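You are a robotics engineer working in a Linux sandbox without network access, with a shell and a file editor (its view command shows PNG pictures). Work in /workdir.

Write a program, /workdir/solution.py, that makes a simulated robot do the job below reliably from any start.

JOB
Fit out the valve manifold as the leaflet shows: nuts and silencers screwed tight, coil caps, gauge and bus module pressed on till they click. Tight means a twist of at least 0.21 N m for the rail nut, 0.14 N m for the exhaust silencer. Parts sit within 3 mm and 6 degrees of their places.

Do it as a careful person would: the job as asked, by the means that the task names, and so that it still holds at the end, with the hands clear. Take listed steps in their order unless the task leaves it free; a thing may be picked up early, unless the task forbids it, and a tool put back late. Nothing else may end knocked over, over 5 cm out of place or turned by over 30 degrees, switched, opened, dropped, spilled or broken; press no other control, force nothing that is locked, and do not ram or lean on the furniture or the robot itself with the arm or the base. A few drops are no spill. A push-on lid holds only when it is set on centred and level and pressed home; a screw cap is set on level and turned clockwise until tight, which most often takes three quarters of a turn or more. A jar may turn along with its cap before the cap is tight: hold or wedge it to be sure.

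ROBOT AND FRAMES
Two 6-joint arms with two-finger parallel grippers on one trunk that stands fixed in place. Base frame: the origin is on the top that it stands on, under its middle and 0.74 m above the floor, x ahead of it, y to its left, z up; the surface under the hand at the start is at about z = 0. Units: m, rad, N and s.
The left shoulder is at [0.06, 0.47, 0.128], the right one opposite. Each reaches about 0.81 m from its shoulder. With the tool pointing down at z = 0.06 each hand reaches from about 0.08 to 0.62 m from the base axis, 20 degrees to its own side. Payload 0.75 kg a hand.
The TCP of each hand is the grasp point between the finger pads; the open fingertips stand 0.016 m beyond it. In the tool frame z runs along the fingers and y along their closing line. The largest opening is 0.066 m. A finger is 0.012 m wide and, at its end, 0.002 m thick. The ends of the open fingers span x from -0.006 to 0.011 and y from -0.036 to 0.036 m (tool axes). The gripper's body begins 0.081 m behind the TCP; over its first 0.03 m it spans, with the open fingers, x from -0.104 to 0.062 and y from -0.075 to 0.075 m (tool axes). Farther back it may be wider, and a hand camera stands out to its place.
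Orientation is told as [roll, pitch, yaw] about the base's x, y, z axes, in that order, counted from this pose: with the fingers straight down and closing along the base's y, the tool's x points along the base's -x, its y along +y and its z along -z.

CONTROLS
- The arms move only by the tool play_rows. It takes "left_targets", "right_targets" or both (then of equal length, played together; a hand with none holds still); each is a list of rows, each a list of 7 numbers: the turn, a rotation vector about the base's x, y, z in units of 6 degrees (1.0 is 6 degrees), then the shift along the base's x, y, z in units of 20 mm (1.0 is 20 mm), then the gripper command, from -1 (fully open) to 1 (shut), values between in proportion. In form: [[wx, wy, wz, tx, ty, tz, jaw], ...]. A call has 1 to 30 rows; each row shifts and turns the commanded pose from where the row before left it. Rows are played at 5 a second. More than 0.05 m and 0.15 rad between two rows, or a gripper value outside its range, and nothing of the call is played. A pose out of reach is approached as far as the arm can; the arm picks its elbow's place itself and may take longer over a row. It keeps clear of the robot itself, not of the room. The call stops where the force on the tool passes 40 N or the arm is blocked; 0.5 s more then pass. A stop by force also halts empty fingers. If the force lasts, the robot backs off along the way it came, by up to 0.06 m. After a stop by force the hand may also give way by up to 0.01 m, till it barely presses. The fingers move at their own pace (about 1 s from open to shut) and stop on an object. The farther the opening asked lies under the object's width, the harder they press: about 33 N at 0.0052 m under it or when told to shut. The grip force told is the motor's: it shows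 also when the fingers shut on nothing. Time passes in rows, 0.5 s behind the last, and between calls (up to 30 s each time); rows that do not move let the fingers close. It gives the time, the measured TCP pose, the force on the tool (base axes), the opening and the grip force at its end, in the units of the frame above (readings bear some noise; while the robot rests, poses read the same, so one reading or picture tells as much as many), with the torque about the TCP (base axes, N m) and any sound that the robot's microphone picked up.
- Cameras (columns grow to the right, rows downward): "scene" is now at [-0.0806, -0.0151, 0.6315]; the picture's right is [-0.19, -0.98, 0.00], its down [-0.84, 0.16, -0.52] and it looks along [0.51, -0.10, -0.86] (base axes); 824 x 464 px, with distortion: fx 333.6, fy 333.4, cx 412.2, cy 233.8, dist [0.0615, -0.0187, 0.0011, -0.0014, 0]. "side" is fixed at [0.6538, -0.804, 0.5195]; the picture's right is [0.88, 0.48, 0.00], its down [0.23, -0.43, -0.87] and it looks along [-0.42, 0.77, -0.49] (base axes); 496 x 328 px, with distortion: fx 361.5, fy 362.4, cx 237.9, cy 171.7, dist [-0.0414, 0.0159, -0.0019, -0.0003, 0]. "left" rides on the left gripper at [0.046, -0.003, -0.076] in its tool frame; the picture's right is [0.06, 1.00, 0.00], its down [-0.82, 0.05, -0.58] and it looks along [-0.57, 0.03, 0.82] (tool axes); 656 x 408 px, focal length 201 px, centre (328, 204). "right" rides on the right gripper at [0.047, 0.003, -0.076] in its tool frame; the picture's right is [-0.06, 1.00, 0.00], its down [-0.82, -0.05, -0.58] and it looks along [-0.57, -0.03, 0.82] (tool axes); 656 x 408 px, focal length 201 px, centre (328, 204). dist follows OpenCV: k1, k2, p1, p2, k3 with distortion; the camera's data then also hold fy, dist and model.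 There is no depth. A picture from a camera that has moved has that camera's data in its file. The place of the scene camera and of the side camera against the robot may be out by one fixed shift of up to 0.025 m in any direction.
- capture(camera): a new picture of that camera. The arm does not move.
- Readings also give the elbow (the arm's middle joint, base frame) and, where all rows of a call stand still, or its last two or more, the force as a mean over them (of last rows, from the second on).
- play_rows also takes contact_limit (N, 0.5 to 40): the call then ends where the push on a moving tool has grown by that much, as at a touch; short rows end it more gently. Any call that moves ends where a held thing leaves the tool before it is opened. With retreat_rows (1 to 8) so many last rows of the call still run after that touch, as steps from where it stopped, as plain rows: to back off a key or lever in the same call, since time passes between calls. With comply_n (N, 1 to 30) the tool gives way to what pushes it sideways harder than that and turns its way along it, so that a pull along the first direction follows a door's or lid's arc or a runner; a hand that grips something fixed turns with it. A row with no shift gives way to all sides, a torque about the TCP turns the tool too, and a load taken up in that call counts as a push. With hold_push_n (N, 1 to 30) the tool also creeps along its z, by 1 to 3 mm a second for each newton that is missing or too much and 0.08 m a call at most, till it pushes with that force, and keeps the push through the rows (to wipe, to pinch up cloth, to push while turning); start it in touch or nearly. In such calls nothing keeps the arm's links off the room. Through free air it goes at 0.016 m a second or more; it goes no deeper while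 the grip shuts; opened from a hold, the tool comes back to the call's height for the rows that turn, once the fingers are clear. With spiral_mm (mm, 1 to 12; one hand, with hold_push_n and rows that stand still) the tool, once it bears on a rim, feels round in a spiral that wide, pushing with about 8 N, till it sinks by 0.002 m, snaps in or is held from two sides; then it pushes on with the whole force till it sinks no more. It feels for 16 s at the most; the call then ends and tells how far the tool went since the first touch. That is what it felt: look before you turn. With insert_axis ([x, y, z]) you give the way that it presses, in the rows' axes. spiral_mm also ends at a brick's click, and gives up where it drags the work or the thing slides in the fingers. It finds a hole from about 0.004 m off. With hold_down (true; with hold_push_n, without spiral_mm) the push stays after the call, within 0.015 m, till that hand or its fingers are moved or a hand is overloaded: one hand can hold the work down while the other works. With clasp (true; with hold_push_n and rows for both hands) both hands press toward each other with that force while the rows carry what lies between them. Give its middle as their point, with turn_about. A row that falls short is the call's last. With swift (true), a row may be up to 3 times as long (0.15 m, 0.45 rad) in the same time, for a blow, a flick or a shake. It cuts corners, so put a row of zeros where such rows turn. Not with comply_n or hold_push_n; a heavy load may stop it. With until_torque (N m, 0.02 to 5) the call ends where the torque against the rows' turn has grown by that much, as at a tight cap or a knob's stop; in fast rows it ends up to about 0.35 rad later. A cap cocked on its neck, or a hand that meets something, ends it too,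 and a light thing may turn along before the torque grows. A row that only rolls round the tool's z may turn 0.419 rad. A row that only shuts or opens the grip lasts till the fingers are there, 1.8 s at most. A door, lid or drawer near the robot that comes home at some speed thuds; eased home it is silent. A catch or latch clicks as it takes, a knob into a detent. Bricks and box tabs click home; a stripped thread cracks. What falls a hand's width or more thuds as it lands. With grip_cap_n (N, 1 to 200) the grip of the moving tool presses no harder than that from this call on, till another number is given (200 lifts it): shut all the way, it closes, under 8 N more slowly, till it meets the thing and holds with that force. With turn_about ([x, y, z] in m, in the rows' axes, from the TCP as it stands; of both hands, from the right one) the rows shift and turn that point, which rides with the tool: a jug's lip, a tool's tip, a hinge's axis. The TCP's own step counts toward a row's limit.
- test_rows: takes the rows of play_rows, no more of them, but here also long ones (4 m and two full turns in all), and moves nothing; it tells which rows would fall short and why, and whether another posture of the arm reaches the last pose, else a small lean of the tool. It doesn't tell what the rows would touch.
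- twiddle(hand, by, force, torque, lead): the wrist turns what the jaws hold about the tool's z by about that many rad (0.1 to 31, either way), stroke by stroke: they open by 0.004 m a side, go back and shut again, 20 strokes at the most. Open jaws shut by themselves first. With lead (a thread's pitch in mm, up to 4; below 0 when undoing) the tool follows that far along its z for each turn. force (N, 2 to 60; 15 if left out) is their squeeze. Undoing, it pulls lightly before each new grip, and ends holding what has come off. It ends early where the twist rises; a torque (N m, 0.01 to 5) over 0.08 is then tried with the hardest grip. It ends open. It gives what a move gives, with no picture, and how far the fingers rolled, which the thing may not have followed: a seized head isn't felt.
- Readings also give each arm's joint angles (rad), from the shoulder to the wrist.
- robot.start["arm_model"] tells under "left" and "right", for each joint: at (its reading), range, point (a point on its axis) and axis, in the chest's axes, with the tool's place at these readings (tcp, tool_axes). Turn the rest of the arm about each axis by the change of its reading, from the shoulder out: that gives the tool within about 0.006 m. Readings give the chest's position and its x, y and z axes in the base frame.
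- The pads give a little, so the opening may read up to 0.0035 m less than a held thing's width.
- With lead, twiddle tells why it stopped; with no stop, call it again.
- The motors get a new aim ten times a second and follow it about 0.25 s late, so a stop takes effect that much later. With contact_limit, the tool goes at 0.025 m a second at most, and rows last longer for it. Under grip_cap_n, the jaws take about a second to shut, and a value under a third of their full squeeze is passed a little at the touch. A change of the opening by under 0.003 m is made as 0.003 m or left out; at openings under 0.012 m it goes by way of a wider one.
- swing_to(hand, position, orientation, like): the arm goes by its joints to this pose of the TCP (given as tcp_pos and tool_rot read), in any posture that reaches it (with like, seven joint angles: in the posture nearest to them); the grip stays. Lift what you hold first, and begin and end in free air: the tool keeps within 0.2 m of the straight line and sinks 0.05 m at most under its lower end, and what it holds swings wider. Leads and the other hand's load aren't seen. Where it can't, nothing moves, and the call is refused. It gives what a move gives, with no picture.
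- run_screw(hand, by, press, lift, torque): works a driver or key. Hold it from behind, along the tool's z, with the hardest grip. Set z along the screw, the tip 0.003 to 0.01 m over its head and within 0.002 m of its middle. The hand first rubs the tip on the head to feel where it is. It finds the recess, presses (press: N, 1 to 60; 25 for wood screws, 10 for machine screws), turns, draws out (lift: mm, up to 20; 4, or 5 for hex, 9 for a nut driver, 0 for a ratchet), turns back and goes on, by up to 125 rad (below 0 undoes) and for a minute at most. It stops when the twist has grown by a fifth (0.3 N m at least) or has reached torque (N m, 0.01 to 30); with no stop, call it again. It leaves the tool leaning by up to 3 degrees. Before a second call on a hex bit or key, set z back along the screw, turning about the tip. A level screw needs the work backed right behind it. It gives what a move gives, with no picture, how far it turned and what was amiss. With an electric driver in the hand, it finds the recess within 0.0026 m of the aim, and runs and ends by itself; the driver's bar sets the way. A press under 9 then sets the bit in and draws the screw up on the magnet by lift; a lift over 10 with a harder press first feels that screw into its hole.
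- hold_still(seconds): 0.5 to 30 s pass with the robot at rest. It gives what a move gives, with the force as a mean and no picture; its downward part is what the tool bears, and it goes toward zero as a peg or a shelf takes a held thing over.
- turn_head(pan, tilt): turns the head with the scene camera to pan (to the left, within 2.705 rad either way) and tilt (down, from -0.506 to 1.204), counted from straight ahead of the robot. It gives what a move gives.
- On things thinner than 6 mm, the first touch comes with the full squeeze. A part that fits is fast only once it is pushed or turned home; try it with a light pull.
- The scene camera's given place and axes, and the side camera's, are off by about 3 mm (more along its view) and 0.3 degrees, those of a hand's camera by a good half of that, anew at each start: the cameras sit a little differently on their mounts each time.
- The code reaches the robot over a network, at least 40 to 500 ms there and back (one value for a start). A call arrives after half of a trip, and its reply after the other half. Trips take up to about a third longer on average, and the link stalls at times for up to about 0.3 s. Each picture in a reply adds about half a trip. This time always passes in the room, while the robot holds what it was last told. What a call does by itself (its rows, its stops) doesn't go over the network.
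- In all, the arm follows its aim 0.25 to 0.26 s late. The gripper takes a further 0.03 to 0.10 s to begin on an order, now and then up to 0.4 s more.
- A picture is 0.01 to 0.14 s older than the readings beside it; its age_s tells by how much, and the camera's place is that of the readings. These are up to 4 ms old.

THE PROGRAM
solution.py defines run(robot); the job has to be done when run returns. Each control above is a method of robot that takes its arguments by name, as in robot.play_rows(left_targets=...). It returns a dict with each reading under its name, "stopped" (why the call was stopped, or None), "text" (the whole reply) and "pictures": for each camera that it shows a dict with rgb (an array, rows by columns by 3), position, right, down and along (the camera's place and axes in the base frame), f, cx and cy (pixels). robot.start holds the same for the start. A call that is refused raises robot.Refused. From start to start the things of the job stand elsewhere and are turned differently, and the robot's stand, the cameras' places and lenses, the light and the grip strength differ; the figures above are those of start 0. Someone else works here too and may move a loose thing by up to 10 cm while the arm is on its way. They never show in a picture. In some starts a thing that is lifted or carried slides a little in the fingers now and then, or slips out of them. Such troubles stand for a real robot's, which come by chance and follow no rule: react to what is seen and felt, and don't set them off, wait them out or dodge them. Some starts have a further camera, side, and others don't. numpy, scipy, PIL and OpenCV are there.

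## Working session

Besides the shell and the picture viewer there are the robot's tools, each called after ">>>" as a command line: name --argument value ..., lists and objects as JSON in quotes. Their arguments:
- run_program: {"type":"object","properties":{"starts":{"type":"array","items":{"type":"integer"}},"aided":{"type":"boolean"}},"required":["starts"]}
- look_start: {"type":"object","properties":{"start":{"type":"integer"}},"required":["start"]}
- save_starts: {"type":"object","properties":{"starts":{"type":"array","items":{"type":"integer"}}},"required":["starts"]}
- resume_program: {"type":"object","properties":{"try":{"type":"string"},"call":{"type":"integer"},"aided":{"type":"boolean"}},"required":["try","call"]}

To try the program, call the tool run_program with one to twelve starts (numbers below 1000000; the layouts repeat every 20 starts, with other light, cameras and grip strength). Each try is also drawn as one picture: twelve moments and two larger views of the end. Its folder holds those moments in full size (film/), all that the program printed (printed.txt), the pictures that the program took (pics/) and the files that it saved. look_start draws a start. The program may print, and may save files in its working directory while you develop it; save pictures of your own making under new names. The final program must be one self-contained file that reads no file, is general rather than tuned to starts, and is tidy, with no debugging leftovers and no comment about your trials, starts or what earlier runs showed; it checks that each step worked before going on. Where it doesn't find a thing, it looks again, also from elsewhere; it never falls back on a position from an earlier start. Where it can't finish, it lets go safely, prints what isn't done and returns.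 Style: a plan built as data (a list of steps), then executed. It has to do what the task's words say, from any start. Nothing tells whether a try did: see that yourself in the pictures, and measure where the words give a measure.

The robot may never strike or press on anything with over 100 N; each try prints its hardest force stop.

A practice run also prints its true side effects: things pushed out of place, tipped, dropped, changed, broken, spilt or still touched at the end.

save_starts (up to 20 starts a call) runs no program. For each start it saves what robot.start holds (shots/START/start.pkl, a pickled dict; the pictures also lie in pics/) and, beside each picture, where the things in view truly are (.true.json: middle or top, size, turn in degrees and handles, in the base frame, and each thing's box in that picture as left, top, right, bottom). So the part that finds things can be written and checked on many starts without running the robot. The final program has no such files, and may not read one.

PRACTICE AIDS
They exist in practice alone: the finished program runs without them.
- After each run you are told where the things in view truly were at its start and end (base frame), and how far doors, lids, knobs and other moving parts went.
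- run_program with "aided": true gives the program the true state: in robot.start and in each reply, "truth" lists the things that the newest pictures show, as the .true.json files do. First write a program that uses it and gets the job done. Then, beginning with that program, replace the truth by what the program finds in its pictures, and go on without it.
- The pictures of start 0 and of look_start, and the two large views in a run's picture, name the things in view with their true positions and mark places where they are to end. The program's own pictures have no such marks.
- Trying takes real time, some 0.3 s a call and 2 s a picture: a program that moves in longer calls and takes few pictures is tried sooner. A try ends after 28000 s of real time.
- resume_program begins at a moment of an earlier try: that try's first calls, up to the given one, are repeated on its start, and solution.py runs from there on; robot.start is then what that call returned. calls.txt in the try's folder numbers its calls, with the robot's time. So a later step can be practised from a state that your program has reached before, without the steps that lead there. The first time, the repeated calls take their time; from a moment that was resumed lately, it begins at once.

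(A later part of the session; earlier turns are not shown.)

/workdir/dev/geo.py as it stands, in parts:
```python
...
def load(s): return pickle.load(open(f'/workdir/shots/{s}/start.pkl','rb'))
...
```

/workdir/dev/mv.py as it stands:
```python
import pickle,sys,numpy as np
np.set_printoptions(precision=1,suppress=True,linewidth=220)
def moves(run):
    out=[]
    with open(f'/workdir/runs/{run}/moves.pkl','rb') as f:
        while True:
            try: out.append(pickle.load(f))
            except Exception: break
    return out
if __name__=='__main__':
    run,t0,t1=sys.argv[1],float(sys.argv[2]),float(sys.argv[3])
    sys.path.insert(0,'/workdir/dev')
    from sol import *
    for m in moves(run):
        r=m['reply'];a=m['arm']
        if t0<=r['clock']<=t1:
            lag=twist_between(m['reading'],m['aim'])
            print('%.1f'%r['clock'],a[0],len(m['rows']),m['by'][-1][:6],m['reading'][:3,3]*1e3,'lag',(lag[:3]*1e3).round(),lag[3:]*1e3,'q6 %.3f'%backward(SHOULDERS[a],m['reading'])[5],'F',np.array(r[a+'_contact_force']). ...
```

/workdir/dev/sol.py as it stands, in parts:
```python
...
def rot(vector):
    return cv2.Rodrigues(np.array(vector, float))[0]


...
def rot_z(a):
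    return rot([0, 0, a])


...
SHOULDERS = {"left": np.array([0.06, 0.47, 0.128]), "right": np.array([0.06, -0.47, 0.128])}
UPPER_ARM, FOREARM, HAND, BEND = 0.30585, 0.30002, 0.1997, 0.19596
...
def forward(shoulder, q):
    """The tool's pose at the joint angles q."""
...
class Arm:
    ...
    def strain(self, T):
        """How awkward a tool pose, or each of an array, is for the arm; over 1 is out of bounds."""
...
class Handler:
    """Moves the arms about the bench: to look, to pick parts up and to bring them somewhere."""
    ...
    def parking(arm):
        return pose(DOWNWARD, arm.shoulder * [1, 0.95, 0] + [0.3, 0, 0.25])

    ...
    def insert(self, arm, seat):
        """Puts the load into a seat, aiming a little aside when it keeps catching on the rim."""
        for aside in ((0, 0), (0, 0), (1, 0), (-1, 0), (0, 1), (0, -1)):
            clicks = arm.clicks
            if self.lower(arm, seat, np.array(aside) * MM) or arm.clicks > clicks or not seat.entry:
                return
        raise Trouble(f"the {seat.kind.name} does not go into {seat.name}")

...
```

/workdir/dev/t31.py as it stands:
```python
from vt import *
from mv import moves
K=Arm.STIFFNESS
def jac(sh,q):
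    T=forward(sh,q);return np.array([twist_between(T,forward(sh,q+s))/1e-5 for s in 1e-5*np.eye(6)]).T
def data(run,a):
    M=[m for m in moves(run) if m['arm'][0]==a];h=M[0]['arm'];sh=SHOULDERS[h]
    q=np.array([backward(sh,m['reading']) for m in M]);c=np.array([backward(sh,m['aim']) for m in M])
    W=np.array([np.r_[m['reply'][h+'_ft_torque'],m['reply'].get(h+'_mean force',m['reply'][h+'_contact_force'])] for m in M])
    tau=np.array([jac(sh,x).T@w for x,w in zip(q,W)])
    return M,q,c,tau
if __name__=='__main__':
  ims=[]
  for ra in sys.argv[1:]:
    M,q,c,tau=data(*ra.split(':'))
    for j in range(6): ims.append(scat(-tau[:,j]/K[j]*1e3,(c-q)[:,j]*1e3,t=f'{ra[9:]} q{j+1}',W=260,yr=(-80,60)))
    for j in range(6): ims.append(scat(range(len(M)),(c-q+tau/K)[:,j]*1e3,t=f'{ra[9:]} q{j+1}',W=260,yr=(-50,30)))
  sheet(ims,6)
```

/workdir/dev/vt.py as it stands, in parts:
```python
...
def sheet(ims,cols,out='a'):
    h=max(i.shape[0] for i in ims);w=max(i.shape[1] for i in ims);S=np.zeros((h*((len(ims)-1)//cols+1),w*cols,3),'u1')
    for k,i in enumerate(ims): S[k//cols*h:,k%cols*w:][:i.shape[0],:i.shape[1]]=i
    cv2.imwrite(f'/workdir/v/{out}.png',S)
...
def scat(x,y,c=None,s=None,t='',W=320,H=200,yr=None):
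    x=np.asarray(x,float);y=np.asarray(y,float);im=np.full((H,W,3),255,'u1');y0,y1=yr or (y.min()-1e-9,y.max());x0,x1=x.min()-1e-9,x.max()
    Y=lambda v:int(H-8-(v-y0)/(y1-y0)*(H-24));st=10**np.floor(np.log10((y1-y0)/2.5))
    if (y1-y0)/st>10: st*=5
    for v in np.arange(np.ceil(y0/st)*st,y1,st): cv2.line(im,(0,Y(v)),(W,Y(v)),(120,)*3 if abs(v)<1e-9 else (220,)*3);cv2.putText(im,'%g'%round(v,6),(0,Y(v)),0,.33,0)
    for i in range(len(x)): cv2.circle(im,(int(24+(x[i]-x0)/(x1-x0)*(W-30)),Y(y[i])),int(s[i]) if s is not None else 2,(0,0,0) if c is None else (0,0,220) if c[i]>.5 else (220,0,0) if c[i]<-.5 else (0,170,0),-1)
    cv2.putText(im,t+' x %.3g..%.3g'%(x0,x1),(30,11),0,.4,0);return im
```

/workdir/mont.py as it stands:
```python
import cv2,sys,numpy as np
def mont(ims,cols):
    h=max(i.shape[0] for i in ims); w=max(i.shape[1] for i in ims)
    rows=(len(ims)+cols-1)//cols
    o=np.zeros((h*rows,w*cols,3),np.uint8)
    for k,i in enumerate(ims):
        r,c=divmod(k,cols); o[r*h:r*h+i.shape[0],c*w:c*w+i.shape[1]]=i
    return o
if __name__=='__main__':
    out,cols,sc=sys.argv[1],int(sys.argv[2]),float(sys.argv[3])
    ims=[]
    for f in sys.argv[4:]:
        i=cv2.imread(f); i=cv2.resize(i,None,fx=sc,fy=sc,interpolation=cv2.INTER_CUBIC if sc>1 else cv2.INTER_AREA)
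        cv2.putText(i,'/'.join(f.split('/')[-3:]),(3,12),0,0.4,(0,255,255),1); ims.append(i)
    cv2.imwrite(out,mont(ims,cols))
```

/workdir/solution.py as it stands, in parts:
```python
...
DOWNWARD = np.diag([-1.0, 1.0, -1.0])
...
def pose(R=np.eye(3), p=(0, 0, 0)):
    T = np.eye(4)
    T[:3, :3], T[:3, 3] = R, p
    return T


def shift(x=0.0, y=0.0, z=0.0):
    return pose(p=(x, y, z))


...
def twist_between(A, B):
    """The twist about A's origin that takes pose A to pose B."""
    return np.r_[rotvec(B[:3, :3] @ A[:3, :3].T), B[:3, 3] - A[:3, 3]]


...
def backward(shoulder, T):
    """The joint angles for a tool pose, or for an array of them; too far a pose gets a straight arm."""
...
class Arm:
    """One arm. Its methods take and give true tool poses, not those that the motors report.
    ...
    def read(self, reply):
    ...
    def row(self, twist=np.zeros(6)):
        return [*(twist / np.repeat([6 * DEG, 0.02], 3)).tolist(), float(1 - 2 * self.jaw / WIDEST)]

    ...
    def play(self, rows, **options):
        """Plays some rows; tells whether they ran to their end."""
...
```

View /workdir/v/a.png

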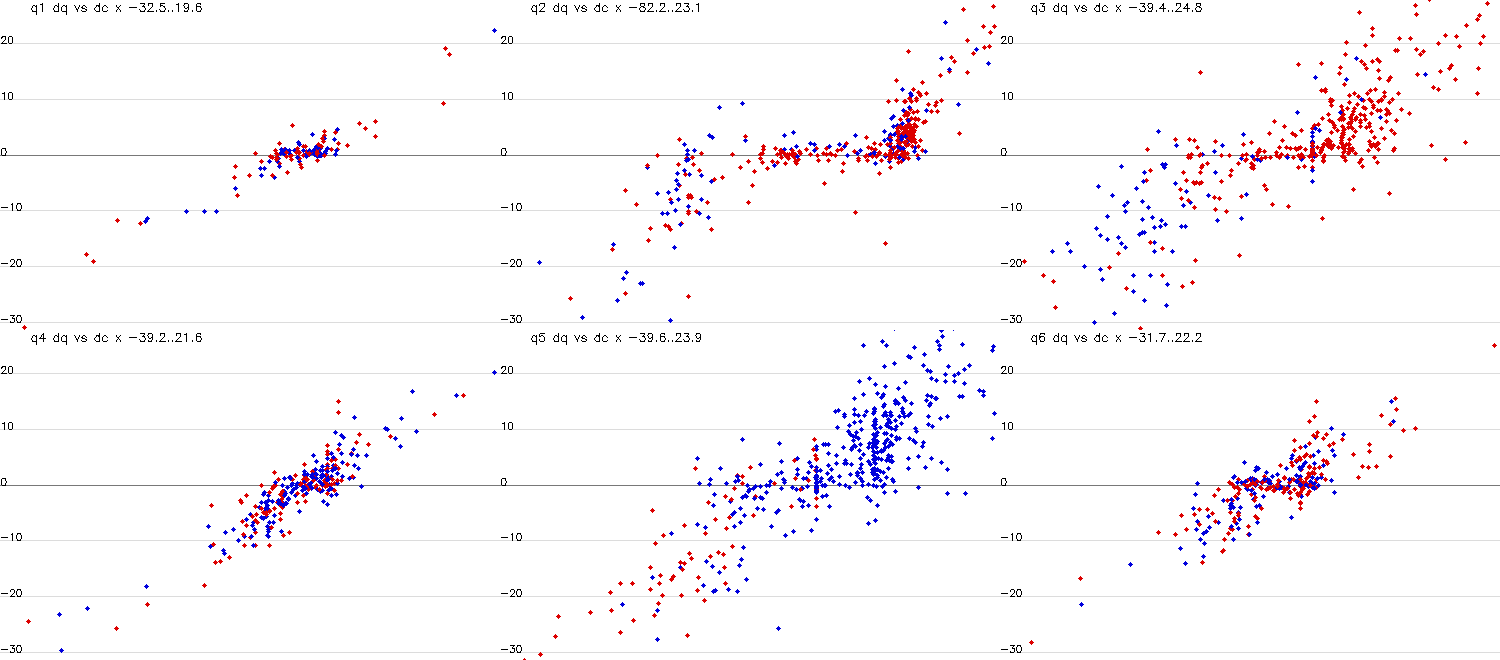

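```bash
cd /workdir && cat build.py && ls dev | tr '\n' ' ' && cat > dev/x13.py <<'E'
np.set_printoptions(precision=1,suppress=True,linewidth=200)
def trace(*a): pass
def log(*a): pass
def run(robot):
    from scipy.spatial.transform import Rotation as Ro
    arm=Arm(robot,'right');f=open('log.txt','w')
    def sw(T,tag):
        rpy=Ro.from_matrix(T[:3,:3]@DOWNWARD.T).as_euler('xyz')
        arm.read(robot.swing_to(hand='right',position=T[:3,3].tolist(),orientation=rpy.tolist()))
        show(T,tag)
    def show(T,tag):
        tw=twist_between(T,arm.reading)*1e3
        print(tag,'%.1f'%arm.reply['clock'],tw,(backward(arm.shoulder,T)-arm.joints)*1e3,file=f,flush=True)
    T=pose(DOWNWARD,(0.3,-0.1,0.2))
    sw(T,'go');print(arm.reply['text'][:60],[l for l in arm.reply['text'].splitlines() if ':' not in l[:24]],file=f)
    for k in range(3): sw(T,'same')
    arm.play([arm.row()]*3);show(T,'zero')
    for k in range(10): T=shift(z=-0.004)@T;sw(T,'down')
    for k in range(6): T=shift(x=0.001)@T;sw(T,'x')
    arm.play([arm.row()]*3);show(T,'zero')
    for k in range(8): T=shift(z=-0.004)@T;arm.play([arm.row(np.r_[0,0,0,0,0,-0.004])]+[arm.row()]*3);show(T,'row')
    for k in range(4): T=shift(z=-0.004)@T;sw(T,'down')
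    for k in range(4): T=shift(z=0.02)@T;sw(T,'up')
E
python build.py dev/x13.py && tail -30 solution.py | head -5
```

```text
import glob,sys,re
dev='final' not in sys.argv
files=sorted(glob.glob('/workdir/src/[a-y]_*.py'))
s=''.join(open(f).read() for f in files)
if dev:
    open('/workdir/dev/sol.py','w').write(s)
    for a in sys.argv[1:]: s+='\n\n'+open(a).read()
    if len(sys.argv)>1: open('/workdir/solution.py','w').write(s)
else:
    s=''.join(l for l in s.splitlines(True) if not l.rstrip().endswith('# DEV'))
    open('/workdir/solution.py','w').write(s)
compile(s,'s','exec')
ba.py crops.py ed.py ex0.py ex1.py ex2.py ex3.py ex4.py ex5.py ex6.py exlib.py g.sh geo.py kin.py lg.sh ml0.pkl ml1.pkl ml10.pkl ml11.pkl ml12.pkl ml13.pkl ml14.pkl ml15.pkl ml16.pkl ml17.pkl ml18.pkl ml19.pkl ml2.pkl ml3.pkl ml4.pkl ml5.pkl ml6.pkl ml7.pkl ml8.pkl ml9.pkl mv.py o1 o2 pal.pkl pal.py show.py sol.py t1.pkl t1.py t10.py t11.py t12.py t13.py t14.py t15.py t16.py t17.py t18.py t19.py t2.py t20.py t21.py t22.py t23.py t24.py t25.py t26.py t27.py t28.py t29.py t3.pkl t3.py t30.py t31.py t32.py t4.py t5.py t6.py t7.py t8.py t9.py trace.py vt.py     for step in PLAN:
        if step not in done:
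            print("Not done:", describe(step))
    if len(done) == len(PLAN):
        print("The manifold is fitted out.")
```

>>> run_program --starts '[65]' --aided true

```text
start 65: the program ran to its end; ended at 38 s after 38 calls; force stops 0; side effects: none; picture: runs/017_start65/film.png
truly, at the start (base frame, m): blue valve middle [0.34, 0.506, 0.019], turned 72.0 degrees; green valve middle [0.447, 0.319, 0.019], turned -45.0 degrees; blue valve middle [0.328, 0.57, 0.019], turned -154.0 degrees; blanking plate middle [0.446, 0.212, 0.017], turned 44.0 degrees; green valve middle [0.152, 0.157, 0.019], turned -60.0 degrees; blue valve middle [0.161, 0.296, 0.019], turned 98.0 degrees; clamp rail middle [0.448, 0.021, 0.006], turned -94.0 degrees; coil cap middle [0.247, -0.182, 0.013], turned -108.0 degrees; coil cap middle [0.396, -0.204, 0.013], turned -10.0 degrees; coil cap middle [0.16, -0.215, 0.013], turned 96.0 degrees; coil cap middle [0.219, -0.258, 0.013], turned 39.0 degrees; coil cap middle [0.28, -0.223, 0.013], turned -9.0 degrees; rail nut middle [0.427, 0.384, 0.008], turned -77.0 degrees; rail nut middle [0.362, 0.435, 0.008], turned 79.0 degrees; exhaust silencer middle [0.124, 0.004, 0.024], turned 136.0 degrees; exhaust silencer middle [0.385, -0.069, 0.024], turned 145.0 degrees
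truly, at the end (base frame, m): blue valve middle [0.34, 0.506, 0.019], turned 72.0 degrees; green valve middle [0.447, 0.319, 0.019], turned -45.0 degrees; blue valve middle [0.328, 0.57, 0.019], turned -154.0 degrees; blanking plate middle [0.446, 0.212, 0.017], turned 44.0 degrees; green valve middle [0.152, 0.157, 0.019], turned -60.0 degrees; blue valve middle [0.161, 0.296, 0.019], turned 98.0 degrees; clamp rail middle [0.448, 0.021, 0.006], turned -94.0 degrees; coil cap middle [0.247, -0.182, 0.013], turned -108.0 degrees; coil cap middle [0.396, -0.204, 0.013], turned -10.0 degrees; coil cap middle [0.16, -0.215, 0.013], turned 96.0 degrees; coil cap middle [0.219, -0.258, 0.013], turned 39.0 degrees; coil cap middle [0.28, -0.223, 0.013], turned -9.0 degrees; rail nut middle [0.427, 0.384, 0.008], turned -77.0 degrees; rail nut middle [0.362, 0.435, 0.008], turned 79.0 degrees; exhaust silencer middle [0.124, 0.004, 0.024], turned 136.0 degrees; exhaust silencer middle [0.385, -0.069, 0.024], turned 145.0 degrees
```

```bash
cd /workdir && cat runs/017_start65/log.txt
```

```text
go 1.6 [-31.   21.    2.3   0.9   2.4 -17.6] [ -0.9 -38.   -2.6  -0.7   3.2   1.4]
clock: 1.6
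left_tcp_pos: [0.28, 0.2179, 0.2916]
left_tool_ro []
same 2.4 [-31.   21.    2.3   0.8   2.1 -17.7] [ -0.8 -36.9  -4.6  -0.7   4.1   1.6]
same 3.2 [-31.   21.    2.3   0.8   1.9 -17.6] [ -0.5 -36.3  -5.2  -0.7   4.1   1.8]
same 4.0 [-31.   21.    2.3   0.8   2.1 -17.4] [ -0.8 -36.9  -3.7  -0.7   3.1   1.6]
zero 5.2 [-31.   21.    2.3   0.8   2.  -17.3] [ -0.6 -36.5  -3.8  -0.7   2.9   1.7]
down 6.1 [-31.   21.    2.3   0.4   1.6 -17. ] [ -0.9 -35.1  -5.1  -0.7   2.7   1.5]
down 6.9 [-29.   19.    2.3   0.7   1.1 -16.5] [  0.  -32.6  -7.1  -0.1   5.    2.3]
down 7.7 [-33.   21.    2.3   0.4   0.6 -12.6] [ -0.2 -33.2   6.9   0.4 -12.7   2.2]
down 8.5 [-30.   20.    2.3   0.6   1.  -11.2] [  0.1 -32.6  10.7  -0.4 -14.1   2.4]
down 9.4 [-30.   20.    2.3   0.2   0.6 -11.6] [ -0.2 -31.1   7.1  -0.4 -12.    2.1]
down 10.2 [-28.   20.    2.3   0.5   0.6 -10.5] [  0.9 -30.4   9.8  -1.4 -13.7   3.3]
down 11.0 [-26.   17.    2.2   0.4   0.6 -10.6] [  0.  -28.3   6.2  -0.   -9.    2.3]
down 11.8 [-25.   16.    0.2   0.2   0.2 -10. ] [  0.  -25.8   4.6   0.2  -8.5   0.2]
down 12.7 [-25.   16.    0.2   0.2   0.2  -9.3] [  0.  -25.7   6.9   0.2 -10.8   0.2]
down 13.5 [-25.   16.    0.2  -0.2  -0.4  -9.2] [  0.  -23.5   3.8   0.2 -10.    0.2]
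x 14.3 [-25.   16.    0.2  -1.3  -0.4  -9.4] [ -2.1 -21.5   0.2   0.2  -8.4  -1.9]
x 15.2 [-25.   16.    0.2  -2.1  -0.5  -9.4] [ -3.5 -19.7  -2.5   0.2  -7.5  -3.3]
x 16.0 [-25.   16.    0.2  -2.1  -0.9  -9.2] [ -3.  -18.4  -3.7   0.3  -7.6  -2.8]
x 16.8 [-23.   16.    0.2  -2.2  -1.5  -9.5] [ -2.  -15.4  -9.1  -0.8  -3.4  -1.7]
x 17.6 [-23.   16.    0.2  -2.5  -1.8  -9.2] [ -2.2 -13.8 -10.5  -0.7  -3.7  -1.9]
x 18.4 [-23.   14.    0.2  -2.8  -2.2  -9.2] [ -3.  -11.3 -14.2   1.   -1.3  -3. ]
zero 19.6 [-21.   14.    0.1  -2.6  -2.1  -8.9] [ -2.2 -10.7 -14.2  -0.1  -0.4  -2.1]
row 21.1 [-14.    9.    0.1  -1.1  -0.5  -4.7] [ -1.5 -10.3  -0.5   0.2  -5.9  -1.5]
row 22.5 [-10.    7.    0.   -0.6  -0.3  -3.5] [-0.6 -8.2  0.5 -0.3 -4.5 -0.5]
row 23.9 [-10.    7.    0.   -0.7  -0.6  -2.2] [-0.4 -6.6  2.4 -0.3 -8.  -0.3]
row 25.3 [-9.   5.   0.  -0.7 -0.8 -1.9] [-0.7 -4.5  0.4  0.8 -6.1 -0.8]
row 26.7 [-9.   7.   0.  -0.7 -0.9 -1.5] [ 0.2 -4.8  2.1 -0.9 -8.7  0.4]
row 28.1 [-7.   5.   0.  -0.7 -0.9 -0.5] [-0.1 -2.3  1.7 -0.3 -8.   0. ]
row 29.6 [-7.   5.   0.  -0.6 -0.5 -0.9] [-0.4 -3.9  2.8 -0.3 -7.5 -0.3]
row 31.0 [-9.   5.   0.   0.  -0.2 -1.4] [-0.1 -7.3  6.4  0.8 -9.3 -0.3]
down 31.8 [-7.   5.   0.  -0.4 -0.5 -0.6] [ 0.  -4.1  4.1 -0.3 -8.6  0.1]
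down 32.6 [-7.   5.   0.  -0.2  0.  -1. ] [-0.2 -6.1  5.9 -0.3 -8.4 -0.2]
down 33.5 [-7.   5.   0.  -0.2 -0.5 -0.5] [ 0.4 -4.3  4.9 -0.3 -9.2  0.5]
down 34.3 [-7.   5.   0.  -0.1 -0.2 -1.1] [ 0.2 -5.9  5.2 -0.3 -7.9  0.3]
up 35.2 [-26.   18.    0.2  -1.5  -2.2 -13.5] [  0.2 -22.6 -12.   -0.6   3.    0.6]
up 36.1 [-37.   24.    0.4  -1.3  -1.6 -19. ] [ -0.7 -34.5 -12.6   0.5   3.1  -0.3]
up 37.0 [-44.   30.    0.7  -0.6  -0.7 -23.1] [  0.  -43.7 -12.6  -0.6   3.    0.7]
up 37.9 [-45.   30.    0.7  -0.2  -0.1 -23.4] [ -0.2 -42.9 -14.6  -0.1   3.5   0.5]
```

```bash
cd /workdir
cat > dev/x14.py <<'E'
import pickle
def trace(*a): pass
def log(*a): pass
def run(robot):
    from scipy.spatial.transform import Rotation as Ro
    out=[];rng=np.random.default_rng(int(robot.start['left_tcp_pos'][0]*1e4))
    arms=[Arm(robot,n) for n in SHOULDERS]
    def sw(arm,q):
        T=forward(arm.shoulder,q);rpy=Ro.from_matrix(T[:3,:3]@DOWNWARD.T).as_euler('xyz');q0=arm.joints
        try: arm.read(robot.swing_to(hand=arm.name,position=T[:3,3].tolist(),orientation=rpy.tolist(),like=np.insert(q,2,0).tolist()))
        except robot.Refused as e: print(e);return
        out.append((arm.name,q0,q,arm.joints,arm.reply[arm.name+'_joint angles'],arm.reply['clock'],arm.reply['stopped']))
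    for arm in arms: sw(arm,backward(arm.shoulder,Handler.parking(arm)))
    for arm in arms:
        s=-np.sign(arm.shoulder[1]);n=0
        while n<28:
            a=s*rng.uniform(0.1,.7);r=rng.uniform(.17,.62);p=arm.shoulder*[1,1,0]+[r*np.cos(a),r*np.sin(a),rng.uniform(.14,.2)]
            if p[0]>.45: a=s*np.arccos(.39/r);p[:2]=arm.shoulder[:2]+[r*np.cos(a),r*np.sin(a)]
            T=pose(rot_z(a)@rot([rng.normal()*.2,rng.normal()*.25,0])@DOWNWARD@rot_z(rng.uniform(-2.3,2.3)),p)
            if arm.strain(T)>.9: continue
            n+=1;q=backward(arm.shoulder,T);d=rng.choice([-1,1],6)*np.array([.02,.035,.03,.03,.03,.03])
            for k in (0,1,-1): sw(arm,q+k*d)
        sw(arm,backward(arm.shoulder,Handler.parking(arm)))
    pickle.dump(out,open('sw.pkl','wb'))
E
python build.py dev/x14.py
```

```text
(no output)
```

>>> run_program --starts '[65,72]' --aided true

```text
start 65: the program ran to its end; ended at 231 s after 172 calls; force stops 0; side effects: none; picture: runs/018_start65/film.png
truly, at the start (base frame, m): blue valve middle [0.34, 0.506, 0.019], turned 72.0 degrees; green valve middle [0.447, 0.319, 0.019], turned -45.0 degrees; blue valve middle [0.328, 0.57, 0.019], turned -154.0 degrees; blanking plate middle [0.446, 0.212, 0.017], turned 44.0 degrees; green valve middle [0.152, 0.157, 0.019], turned -60.0 degrees; blue valve middle [0.161, 0.296, 0.019], turned 98.0 degrees; clamp rail middle [0.448, 0.021, 0.006], turned -94.0 degrees; coil cap middle [0.247, -0.182, 0.013], turned -108.0 degrees; coil cap middle [0.396, -0.204, 0.013], turned -10.0 degrees; coil cap middle [0.16, -0.215, 0.013], turned 96.0 degrees; coil cap middle [0.219, -0.258, 0.013], turned 39.0 degrees; coil cap middle [0.28, -0.223, 0.013],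 turned -9.0 degrees; rail nut middle [0.427, 0.384, 0.008], turned -77.0 degrees; rail nut middle [0.362, 0.435, 0.008], turned 79.0 degrees; exhaust silencer middle [0.124, 0.004, 0.024], turned 136.0 degrees; exhaust silencer middle [0.385, -0.069, 0.024], turned 145.0 degrees
truly, at the end (base frame, m): blue valve middle [0.34, 0.506, 0.019], turned 72.0 degrees; green valve middle [0.447, 0.319, 0.019], turned -45.0 degrees; blue valve middle [0.328, 0.57, 0.019], turned -154.0 degrees; blanking plate middle [0.446, 0.212, 0.017], turned 44.0 degrees; green valve middle [0.152, 0.157, 0.019], turned -60.0 degrees; blue valve middle [0.161, 0.296, 0.019], turned 98.0 degrees; clamp rail middle [0.448, 0.021, 0.006], turned -94.0 degrees; coil cap middle [0.247, -0.182, 0.013], turned -108.0 degrees; coil cap middle [0.396, -0.204, 0.013], turned -10.0 degrees; coil cap middle [0.16, -0.215, 0.013], turned 96.0 degrees; coil cap middle [0.219, -0.258, 0.013], turned 39.0 degrees; coil cap middle [0.28, -0.223, 0.013], turned -9.0 degrees; rail nut middle [0.427, 0.384, 0.008], turned -77.0 degrees; rail nut middle [0.362, 0.435, 0.008], turned 79.0 degrees; exhaust silencer middle [0.124, 0.004, 0.024], turned 136.0 degrees; exhaust silencer middle [0.385, -0.069, 0.024], turned 145.0 degrees

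start 72: the program ran to its end; ended at 240 s after 172 calls; force stops 0; side effects: none; picture: runs/018_start72/film.png
truly, at the start (base frame, m): blue valve middle [0.353, 0.221, 0.019], turned 18.0 degrees; green valve middle [0.419, 0.256, 0.019], turned 101.0 degrees; blue valve middle [0.267, 0.314, 0.019], turned 175.0 degrees; blanking plate middle [0.177, 0.102, 0.017], turned 163.0 degrees; green valve middle [0.495, 0.387, 0.019], turned -82.0 degrees; blue valve middle [0.392, 0.328, 0.019], turned -95.0 degrees; clamp rail middle [0.466, 0.03, 0.006], turned -72.0 degrees; coil cap middle [0.409, -0.224, 0.013], turned 155.0 degrees; coil cap middle [0.089, -0.178, 0.013], turned 2.0 degrees; coil cap middle [0.234, -0.283, 0.013], turned -62.0 degrees; coil cap middle [0.485, -0.156, 0.013], turned -39.0 degrees; coil cap middle [0.108, -0.133, 0.013], turned 53.0 degrees; rail nut middle [0.039, 0.212, 0.008], turned 86.0 degrees; rail nut middle [0.554, 0.252, 0.008], turned -135.0 degrees; exhaust silencer middle [0.205, -0.144, 0.024], turned 118.0 degrees; exhaust silencer middle [0.02, -0.271, 0.024], turned -129.0 degrees
truly, at the end (base frame, m): blue valve middle [0.353, 0.221, 0.019], turned 18.0 degrees; green valve middle [0.419, 0.256, 0.019], turned 101.0 degrees; blue valve middle [0.267, 0.314, 0.019], turned 175.0 degrees; blanking plate middle [0.177, 0.102, 0.017], turned 163.0 degrees; green valve middle [0.495, 0.387, 0.019], turned -82.0 degrees; blue valve middle [0.392, 0.328, 0.019], turned -95.0 degrees; clamp rail middle [0.466, 0.03, 0.006], turned -72.0 degrees; coil cap middle [0.409, -0.224, 0.013], turned 155.0 degrees; coil cap middle [0.089, -0.178, 0.013], turned 2.0 degrees; coil cap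 middle [0.234, -0.283, 0.013], turned -62.0 degrees; coil cap middle [0.485, -0.156, 0.013], turned -39.0 degrees; coil cap middle [0.108, -0.133, 0.013], turned 53.0 degrees; rail nut middle [0.039, 0.212, 0.008], turned 86.0 degrees; rail nut middle [0.554, 0.252, 0.008], turned -135.0 degrees; exhaust silencer middle [0.205, -0.144, 0.024], turned 118.0 degrees; exhaust silencer middle [0.02, -0.271, 0.024], turned -129.0 degrees
```

```bash
cd /workdir/dev && export OMP_NUM_THREADS=1 && cat > t33.py <<'E'
from vt import *
D=[(i*2+(e[0]=='left'),)+e for i,s in enumerate((65,72)) for e in pickle.load(open(f'/workdir/runs/018_start{s}/sw.pkl','rb'))]
g=np.array([d[0] for d in D]);q0=np.array([d[2] for d in D]);c=np.array([d[3] for d in D]);q=np.array([d[4] for d in D]);qj=np.delete(np.array([d[5] for d in D]),2,1)
print('q-qj',((q-qj)*1e3).mean(0),((q-qj)*1e3).std(0))
def hs(q):
    T=forward(np.zeros(3),q);return np.array([np.cos(q[1]+BEND),np.cos(q[1]+q[2]),T[2,2],T[2,0]])
G=np.array([[(hs(x)-hs(x+s))/1e-5 for s in 1e-5*np.eye(6)] for x in q]) # n,6,4
u=(c-q)*1e3;d=np.sign(q-q0);long=abs(c-q0).max(1)>.15;ims=[]
for j in range(6):
    ok=abs(q-q0)[:,j]>3e-3
    cols=[k for k in range(4) if abs(G[:,j,k]).max()>1e-2]
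    B=np.c_[np.ones(len(q)),G[:,j,cols]];x=np.linalg.lstsq(np.c_[B,d[:,j]][ok],u[ok,j],rcond=None)[0];sag=B[:,1:]@x[1:-1]
    A=np.c_[B,d[:,j],d[:,j]*abs(sag)];x=np.linalg.lstsq(A[ok],u[ok,j],rcond=None)[0];r=u[:,j]-A@x
    print(j+1,cols,x,'rms',r[ok].std().round(2),'short',r[ok&~long].std().round(2),'long bias',(r*d[:,j])[ok&long].mean().round(2),'per arm f',[(r*d[:,j])[ok&(g==k)].mean().round(1) for k in range(4)],'off',[(r)[ok&(g==k)].mean().round(1) for k in range(4)])
    ims.append(scat(sag[ok] if cols else q[ok,0],u[ok,j],(g[ok]-1.5)/1.4,1+long[ok],f'q{j+1}',W=450,H=280))
sheet(ims,3)
E
python t33.py
```

```text
q-qj [-493.34   -0.19    0.26  -24.66  182.12  -78.32] [ 597.28    0.85    1.2   715.61  702.16 1421.65]
1 [] [0.02 3.11 0.  ] rms 1.58 short 1.57 long bias -0.2 per arm f [np.float64(0.1), np.float64(0.3), np.float64(0.1), np.float64(-0.5)] off [np.float64(0.0), np.float64(0.2), np.float64(-0.3), np.float64(0.1)]
2 [0, 1, 2, 3] [ -7.85 -17.68  -4.91  -3.49   0.87  20.6   -0.43] rms 5.97 short 6.53 long bias -0.14 per arm f [np.float64(0.9), np.float64(-0.2), np.float64(-1.1), np.float64(0.4)] off [np.float64(0.3), np.float64(-0.7), np.float64(-0.2), np.float64(0.7)]
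3 [1, 2, 3] [ 0.38 -7.06 -0.64 -0.54 21.76 -1.52] rms 3.53 short 3.29 long bias 0.13 per arm f [np.float64(0.2), np.float64(0.4), np.float64(-0.3), np.float64(-0.3)] off [np.float64(0.2), np.float64(-0.7), np.float64(0.1), np.float64(0.4)]
4 [2, 3] [ 0.06 -6.57  0.51  3.49  0.16] rms 2.77 short 2.41 long bias -1.11 per arm f [np.float64(0.1), np.float64(-0.1), np.float64(0.2), np.float64(-0.2)] off [np.float64(0.1), np.float64(-0.1), np.float64(0.7), np.float64(-0.7)]
5 [2, 3] [ 0.23 -4.32  0.95  4.91  0.04] rms 3.33 short 3.05 long bias -0.75 per arm f [np.float64(0.8), np.float64(-0.8), np.float64(0.0), np.float64(-0.0)] off [np.float64(-0.5), np.float64(0.8), np.float64(0.1), np.float64(-0.3)]
6 [3] [ 0.1   1.09  4.82 -1.6 ] rms 3.15 short 2.94 long bias -0.31 per arm f [np.float64(0.6), np.float64(0.3), np.float64(-0.3), np.float64(-0.6)] off [np.float64(-0.1), np.float64(0.1), np.float64(-0.3), np.float64(0.3)]
```

View /workdir/v/a.png

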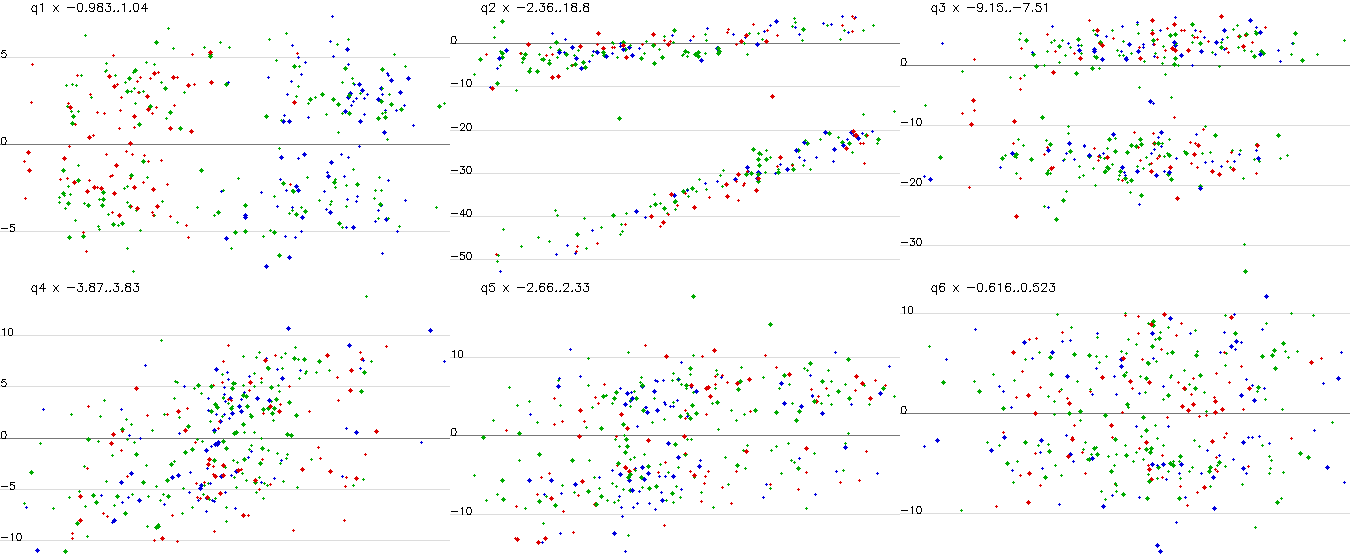

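```bash
cd /workdir/dev && export OMP_NUM_THREADS=1 && cat > t34.py <<'E'
exec(open('t33.py').read().split('u=(c-q)')[0])
from t31 import jac
good=abs(q-qj)[:,4]<.01;print(good.mean(),[np.sign(np.median((q/(qj+1e-9))[good&(g==k)],0)) for k in range(2)])
u=(c-q)*1e3;d=np.sign(q-q0);long=abs(c-q0).max(1)>.15;ok=good&(abs(q-q0)>3e-3).all(1);R=np.zeros_like(u)
for j in range(6):
    cols=[k for k in range(4) if abs(G[:,j,k]).max()>1e-2]
    B=np.c_[np.ones(len(q)),G[:,j,cols]]
    for s in (-1,1):
        m=ok&(d[:,j]==s);x=np.linalg.lstsq(B[m],u[m,j],rcond=None)[0];r=u[:,j]-B@x;m2=m&(abs(r)<3*r[m].std());x=np.linalg.lstsq(B[m2],u[m2,j],rcond=None)[0];R[d[:,j]==s,j]=(u[:,j]-B@x)[d[:,j]==s];print(j+1,s,cols,x,R[m2,j].std().round(2))
ok&=(abs(R)<9).all(1)
X=np.array([jac(np.zeros(3),x)@r for x,r in zip(q,R)]);Xl=np.array([np.kron(np.eye(2),rot_z(-x[0]))@v for x,v in zip(q,X)])
print('cart',Xl[ok].std(0),'short',Xl[ok&~long].std(0));print(np.corrcoef(R[ok].T))
p=ok[1:]&ok[:-1];print('auto',[np.corrcoef(R[1:,j][p],R[:-1,j][p])[0,1].round(2) for j in range(6)])
E
python t34.py
```

```text
q-qj [-493.34   -0.19    0.26  -24.66  182.12  -78.32] [ 597.28    0.85    1.2   715.61  702.16 1421.65]
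0.936046511627907 [array([1., 1., 1., 1., 1., 1.]), array([-1.,  1.,  1., -1.,  1., -1.])]
1 -1 [] [-3.2] 1.57
1 1 [] [3.2] 1.49
2 -1 [0, 1, 2, 3] [ -0.4 -27.7 -28.2  -4.7   1.7] 1.96
2 1 [0, 1, 2, 3] [ 6.6 -7.7 -5.  -2.  -0.8] 2.3
3 -1 [1, 2, 3] [ 10.6 -26.5  -1.5   0.3] 3.21
3 1 [1, 2, 3] [ 5.5 -2.7 -0.7 -1.2] 2.1
4 -1 [2, 3] [-3.8 -6.5  0.4] 2.51
4 1 [2, 3] [ 3.9 -8.9  0.8] 2.6
5 -1 [2, 3] [-4.9 -3.8  1.4] 3.15
5 1 [2, 3] [ 5.1 -3.   0.2] 2.67
6 -1 [3] [-4.6 -1.2] 2.83
6 1 [3] [4.9 3.3] 2.95
cart [2.6 2.7 2.4 0.4 0.4 0.5] short [2.2 2.6 2.2 0.3 0.3 0.5]
[[ 1.   0.1 -0.  -0.6  0.   0.5]
 [ 0.1  1.  -0.7 -0.   0.6  0.1]
 [-0.  -0.7  1.   0.  -0.7  0. ]
 [-0.6 -0.   0.   1.   0.  -0.4]
 [ 0.   0.6 -0.7  0.   1.   0. ]
 [ 0.5  0.1  0.  -0.4  0.   1. ]]
auto [np.float64(-0.02), np.float64(-0.08), np.float64(-0.05), np.float64(-0.12), np.float64(-0.03), np.float64(-0.05)]
```

```bash
cd /workdir
python - <<'E'
import cv2,numpy as np,glob
fs=sorted(glob.glob('runs/016_start51/film/*'));print(fs)
a=cv2.imread('shots/11/pics/000_scene.png');b=cv2.imread(fs[-3]);print(a.shape,b.shape)
b=cv2.resize(b,(int(b.shape[1]*a.shape[0]/b.shape[0]),a.shape[0]))
cv2.imwrite('v/a.png',np.hstack([a,b]))
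E
grep -n "passed its limit" -B3 runs/016_start51/log.txt | cut -c1-150 | head -20
```

```text
['runs/016_start51/film/00_0s.png', 'runs/016_start51/film/01_34s.png', 'runs/016_start51/film/02_72s.png', 'runs/016_start51/film/03_139s.png', 'runs/016_start51/film/04_201s.png', 'runs/016_start51/film/05_287s.png', 'runs/016_start51/film/06_383s.png', 'runs/016_start51/film/07_522s.png', 'runs/016_start51/film/08_649s.png', 'runs/016_start51/film/09_776s.png', 'runs/016_start51/film/10_897s.png', 'runs/016_start51/film/11_1025s.png']
(464, 824, 3) (400, 640, 3)
590-  crept [-0.5 -1.1  0.1]
591-  pic 80 cpu 60
592-  check rail nut 0.51 d=0.30 [571.3 251.6  -1.1] moved [ 0.2 -0.5  0.1] lean 0
593:454.0 l n30 [400.2 520.9 138.6] F [-6. -1. -2.] Mz -0.02 op 65.9/0 stopped in row 17 (left hand): the force on the tool passed its limit at 40 N (
--
746-  crept [-0.3 -1.2  0. ]
747-  pic 104 cpu 80
748-  check rail nut 0.49 d=0.29 [571.9 251.7  -1.3] moved [ 0.6 -0.3 -0. ] lean 0
749:568.9 l n30 [398.4 522.5 141.3] F [-11.  -2.  -2.] Mz -0.01 op 65.9/0 stopped in row 18 (left hand): the force on the tool passed its limit at 40 
--
903-  crept [-0.8 -1.1  0.1]
904-  pic 128 cpu 98
905-  check rail nut 0.48 d=0.29 [571.4 251.9  -1.2] moved [ 0.1 -0.3  0.1] lean 0
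906:682.7 l n30 [397.3 522.  140.4] F [-9. -2. -3.] Mz 0.03 op 65.9/0 stopped in row 18 (left hand): the force on the tool passed its limit at 40 N (t
--
1060-  crept [-0.3 -0.7  0.4]
1061-  pic 152 cpu 116
1062-  check rail nut 0.49 d=0.30 [571.8 251.8  -1.3] moved [ 0.5 -0.3 -0. ] lean 0
1063:795.9 l n30 [399.1 522.5 142.2] F [-11.  -2.  -2.] Mz 0.04 op 65.9/0 stopped in row 18 (left hand): the force on the tool passed its limit at 40 
--
```

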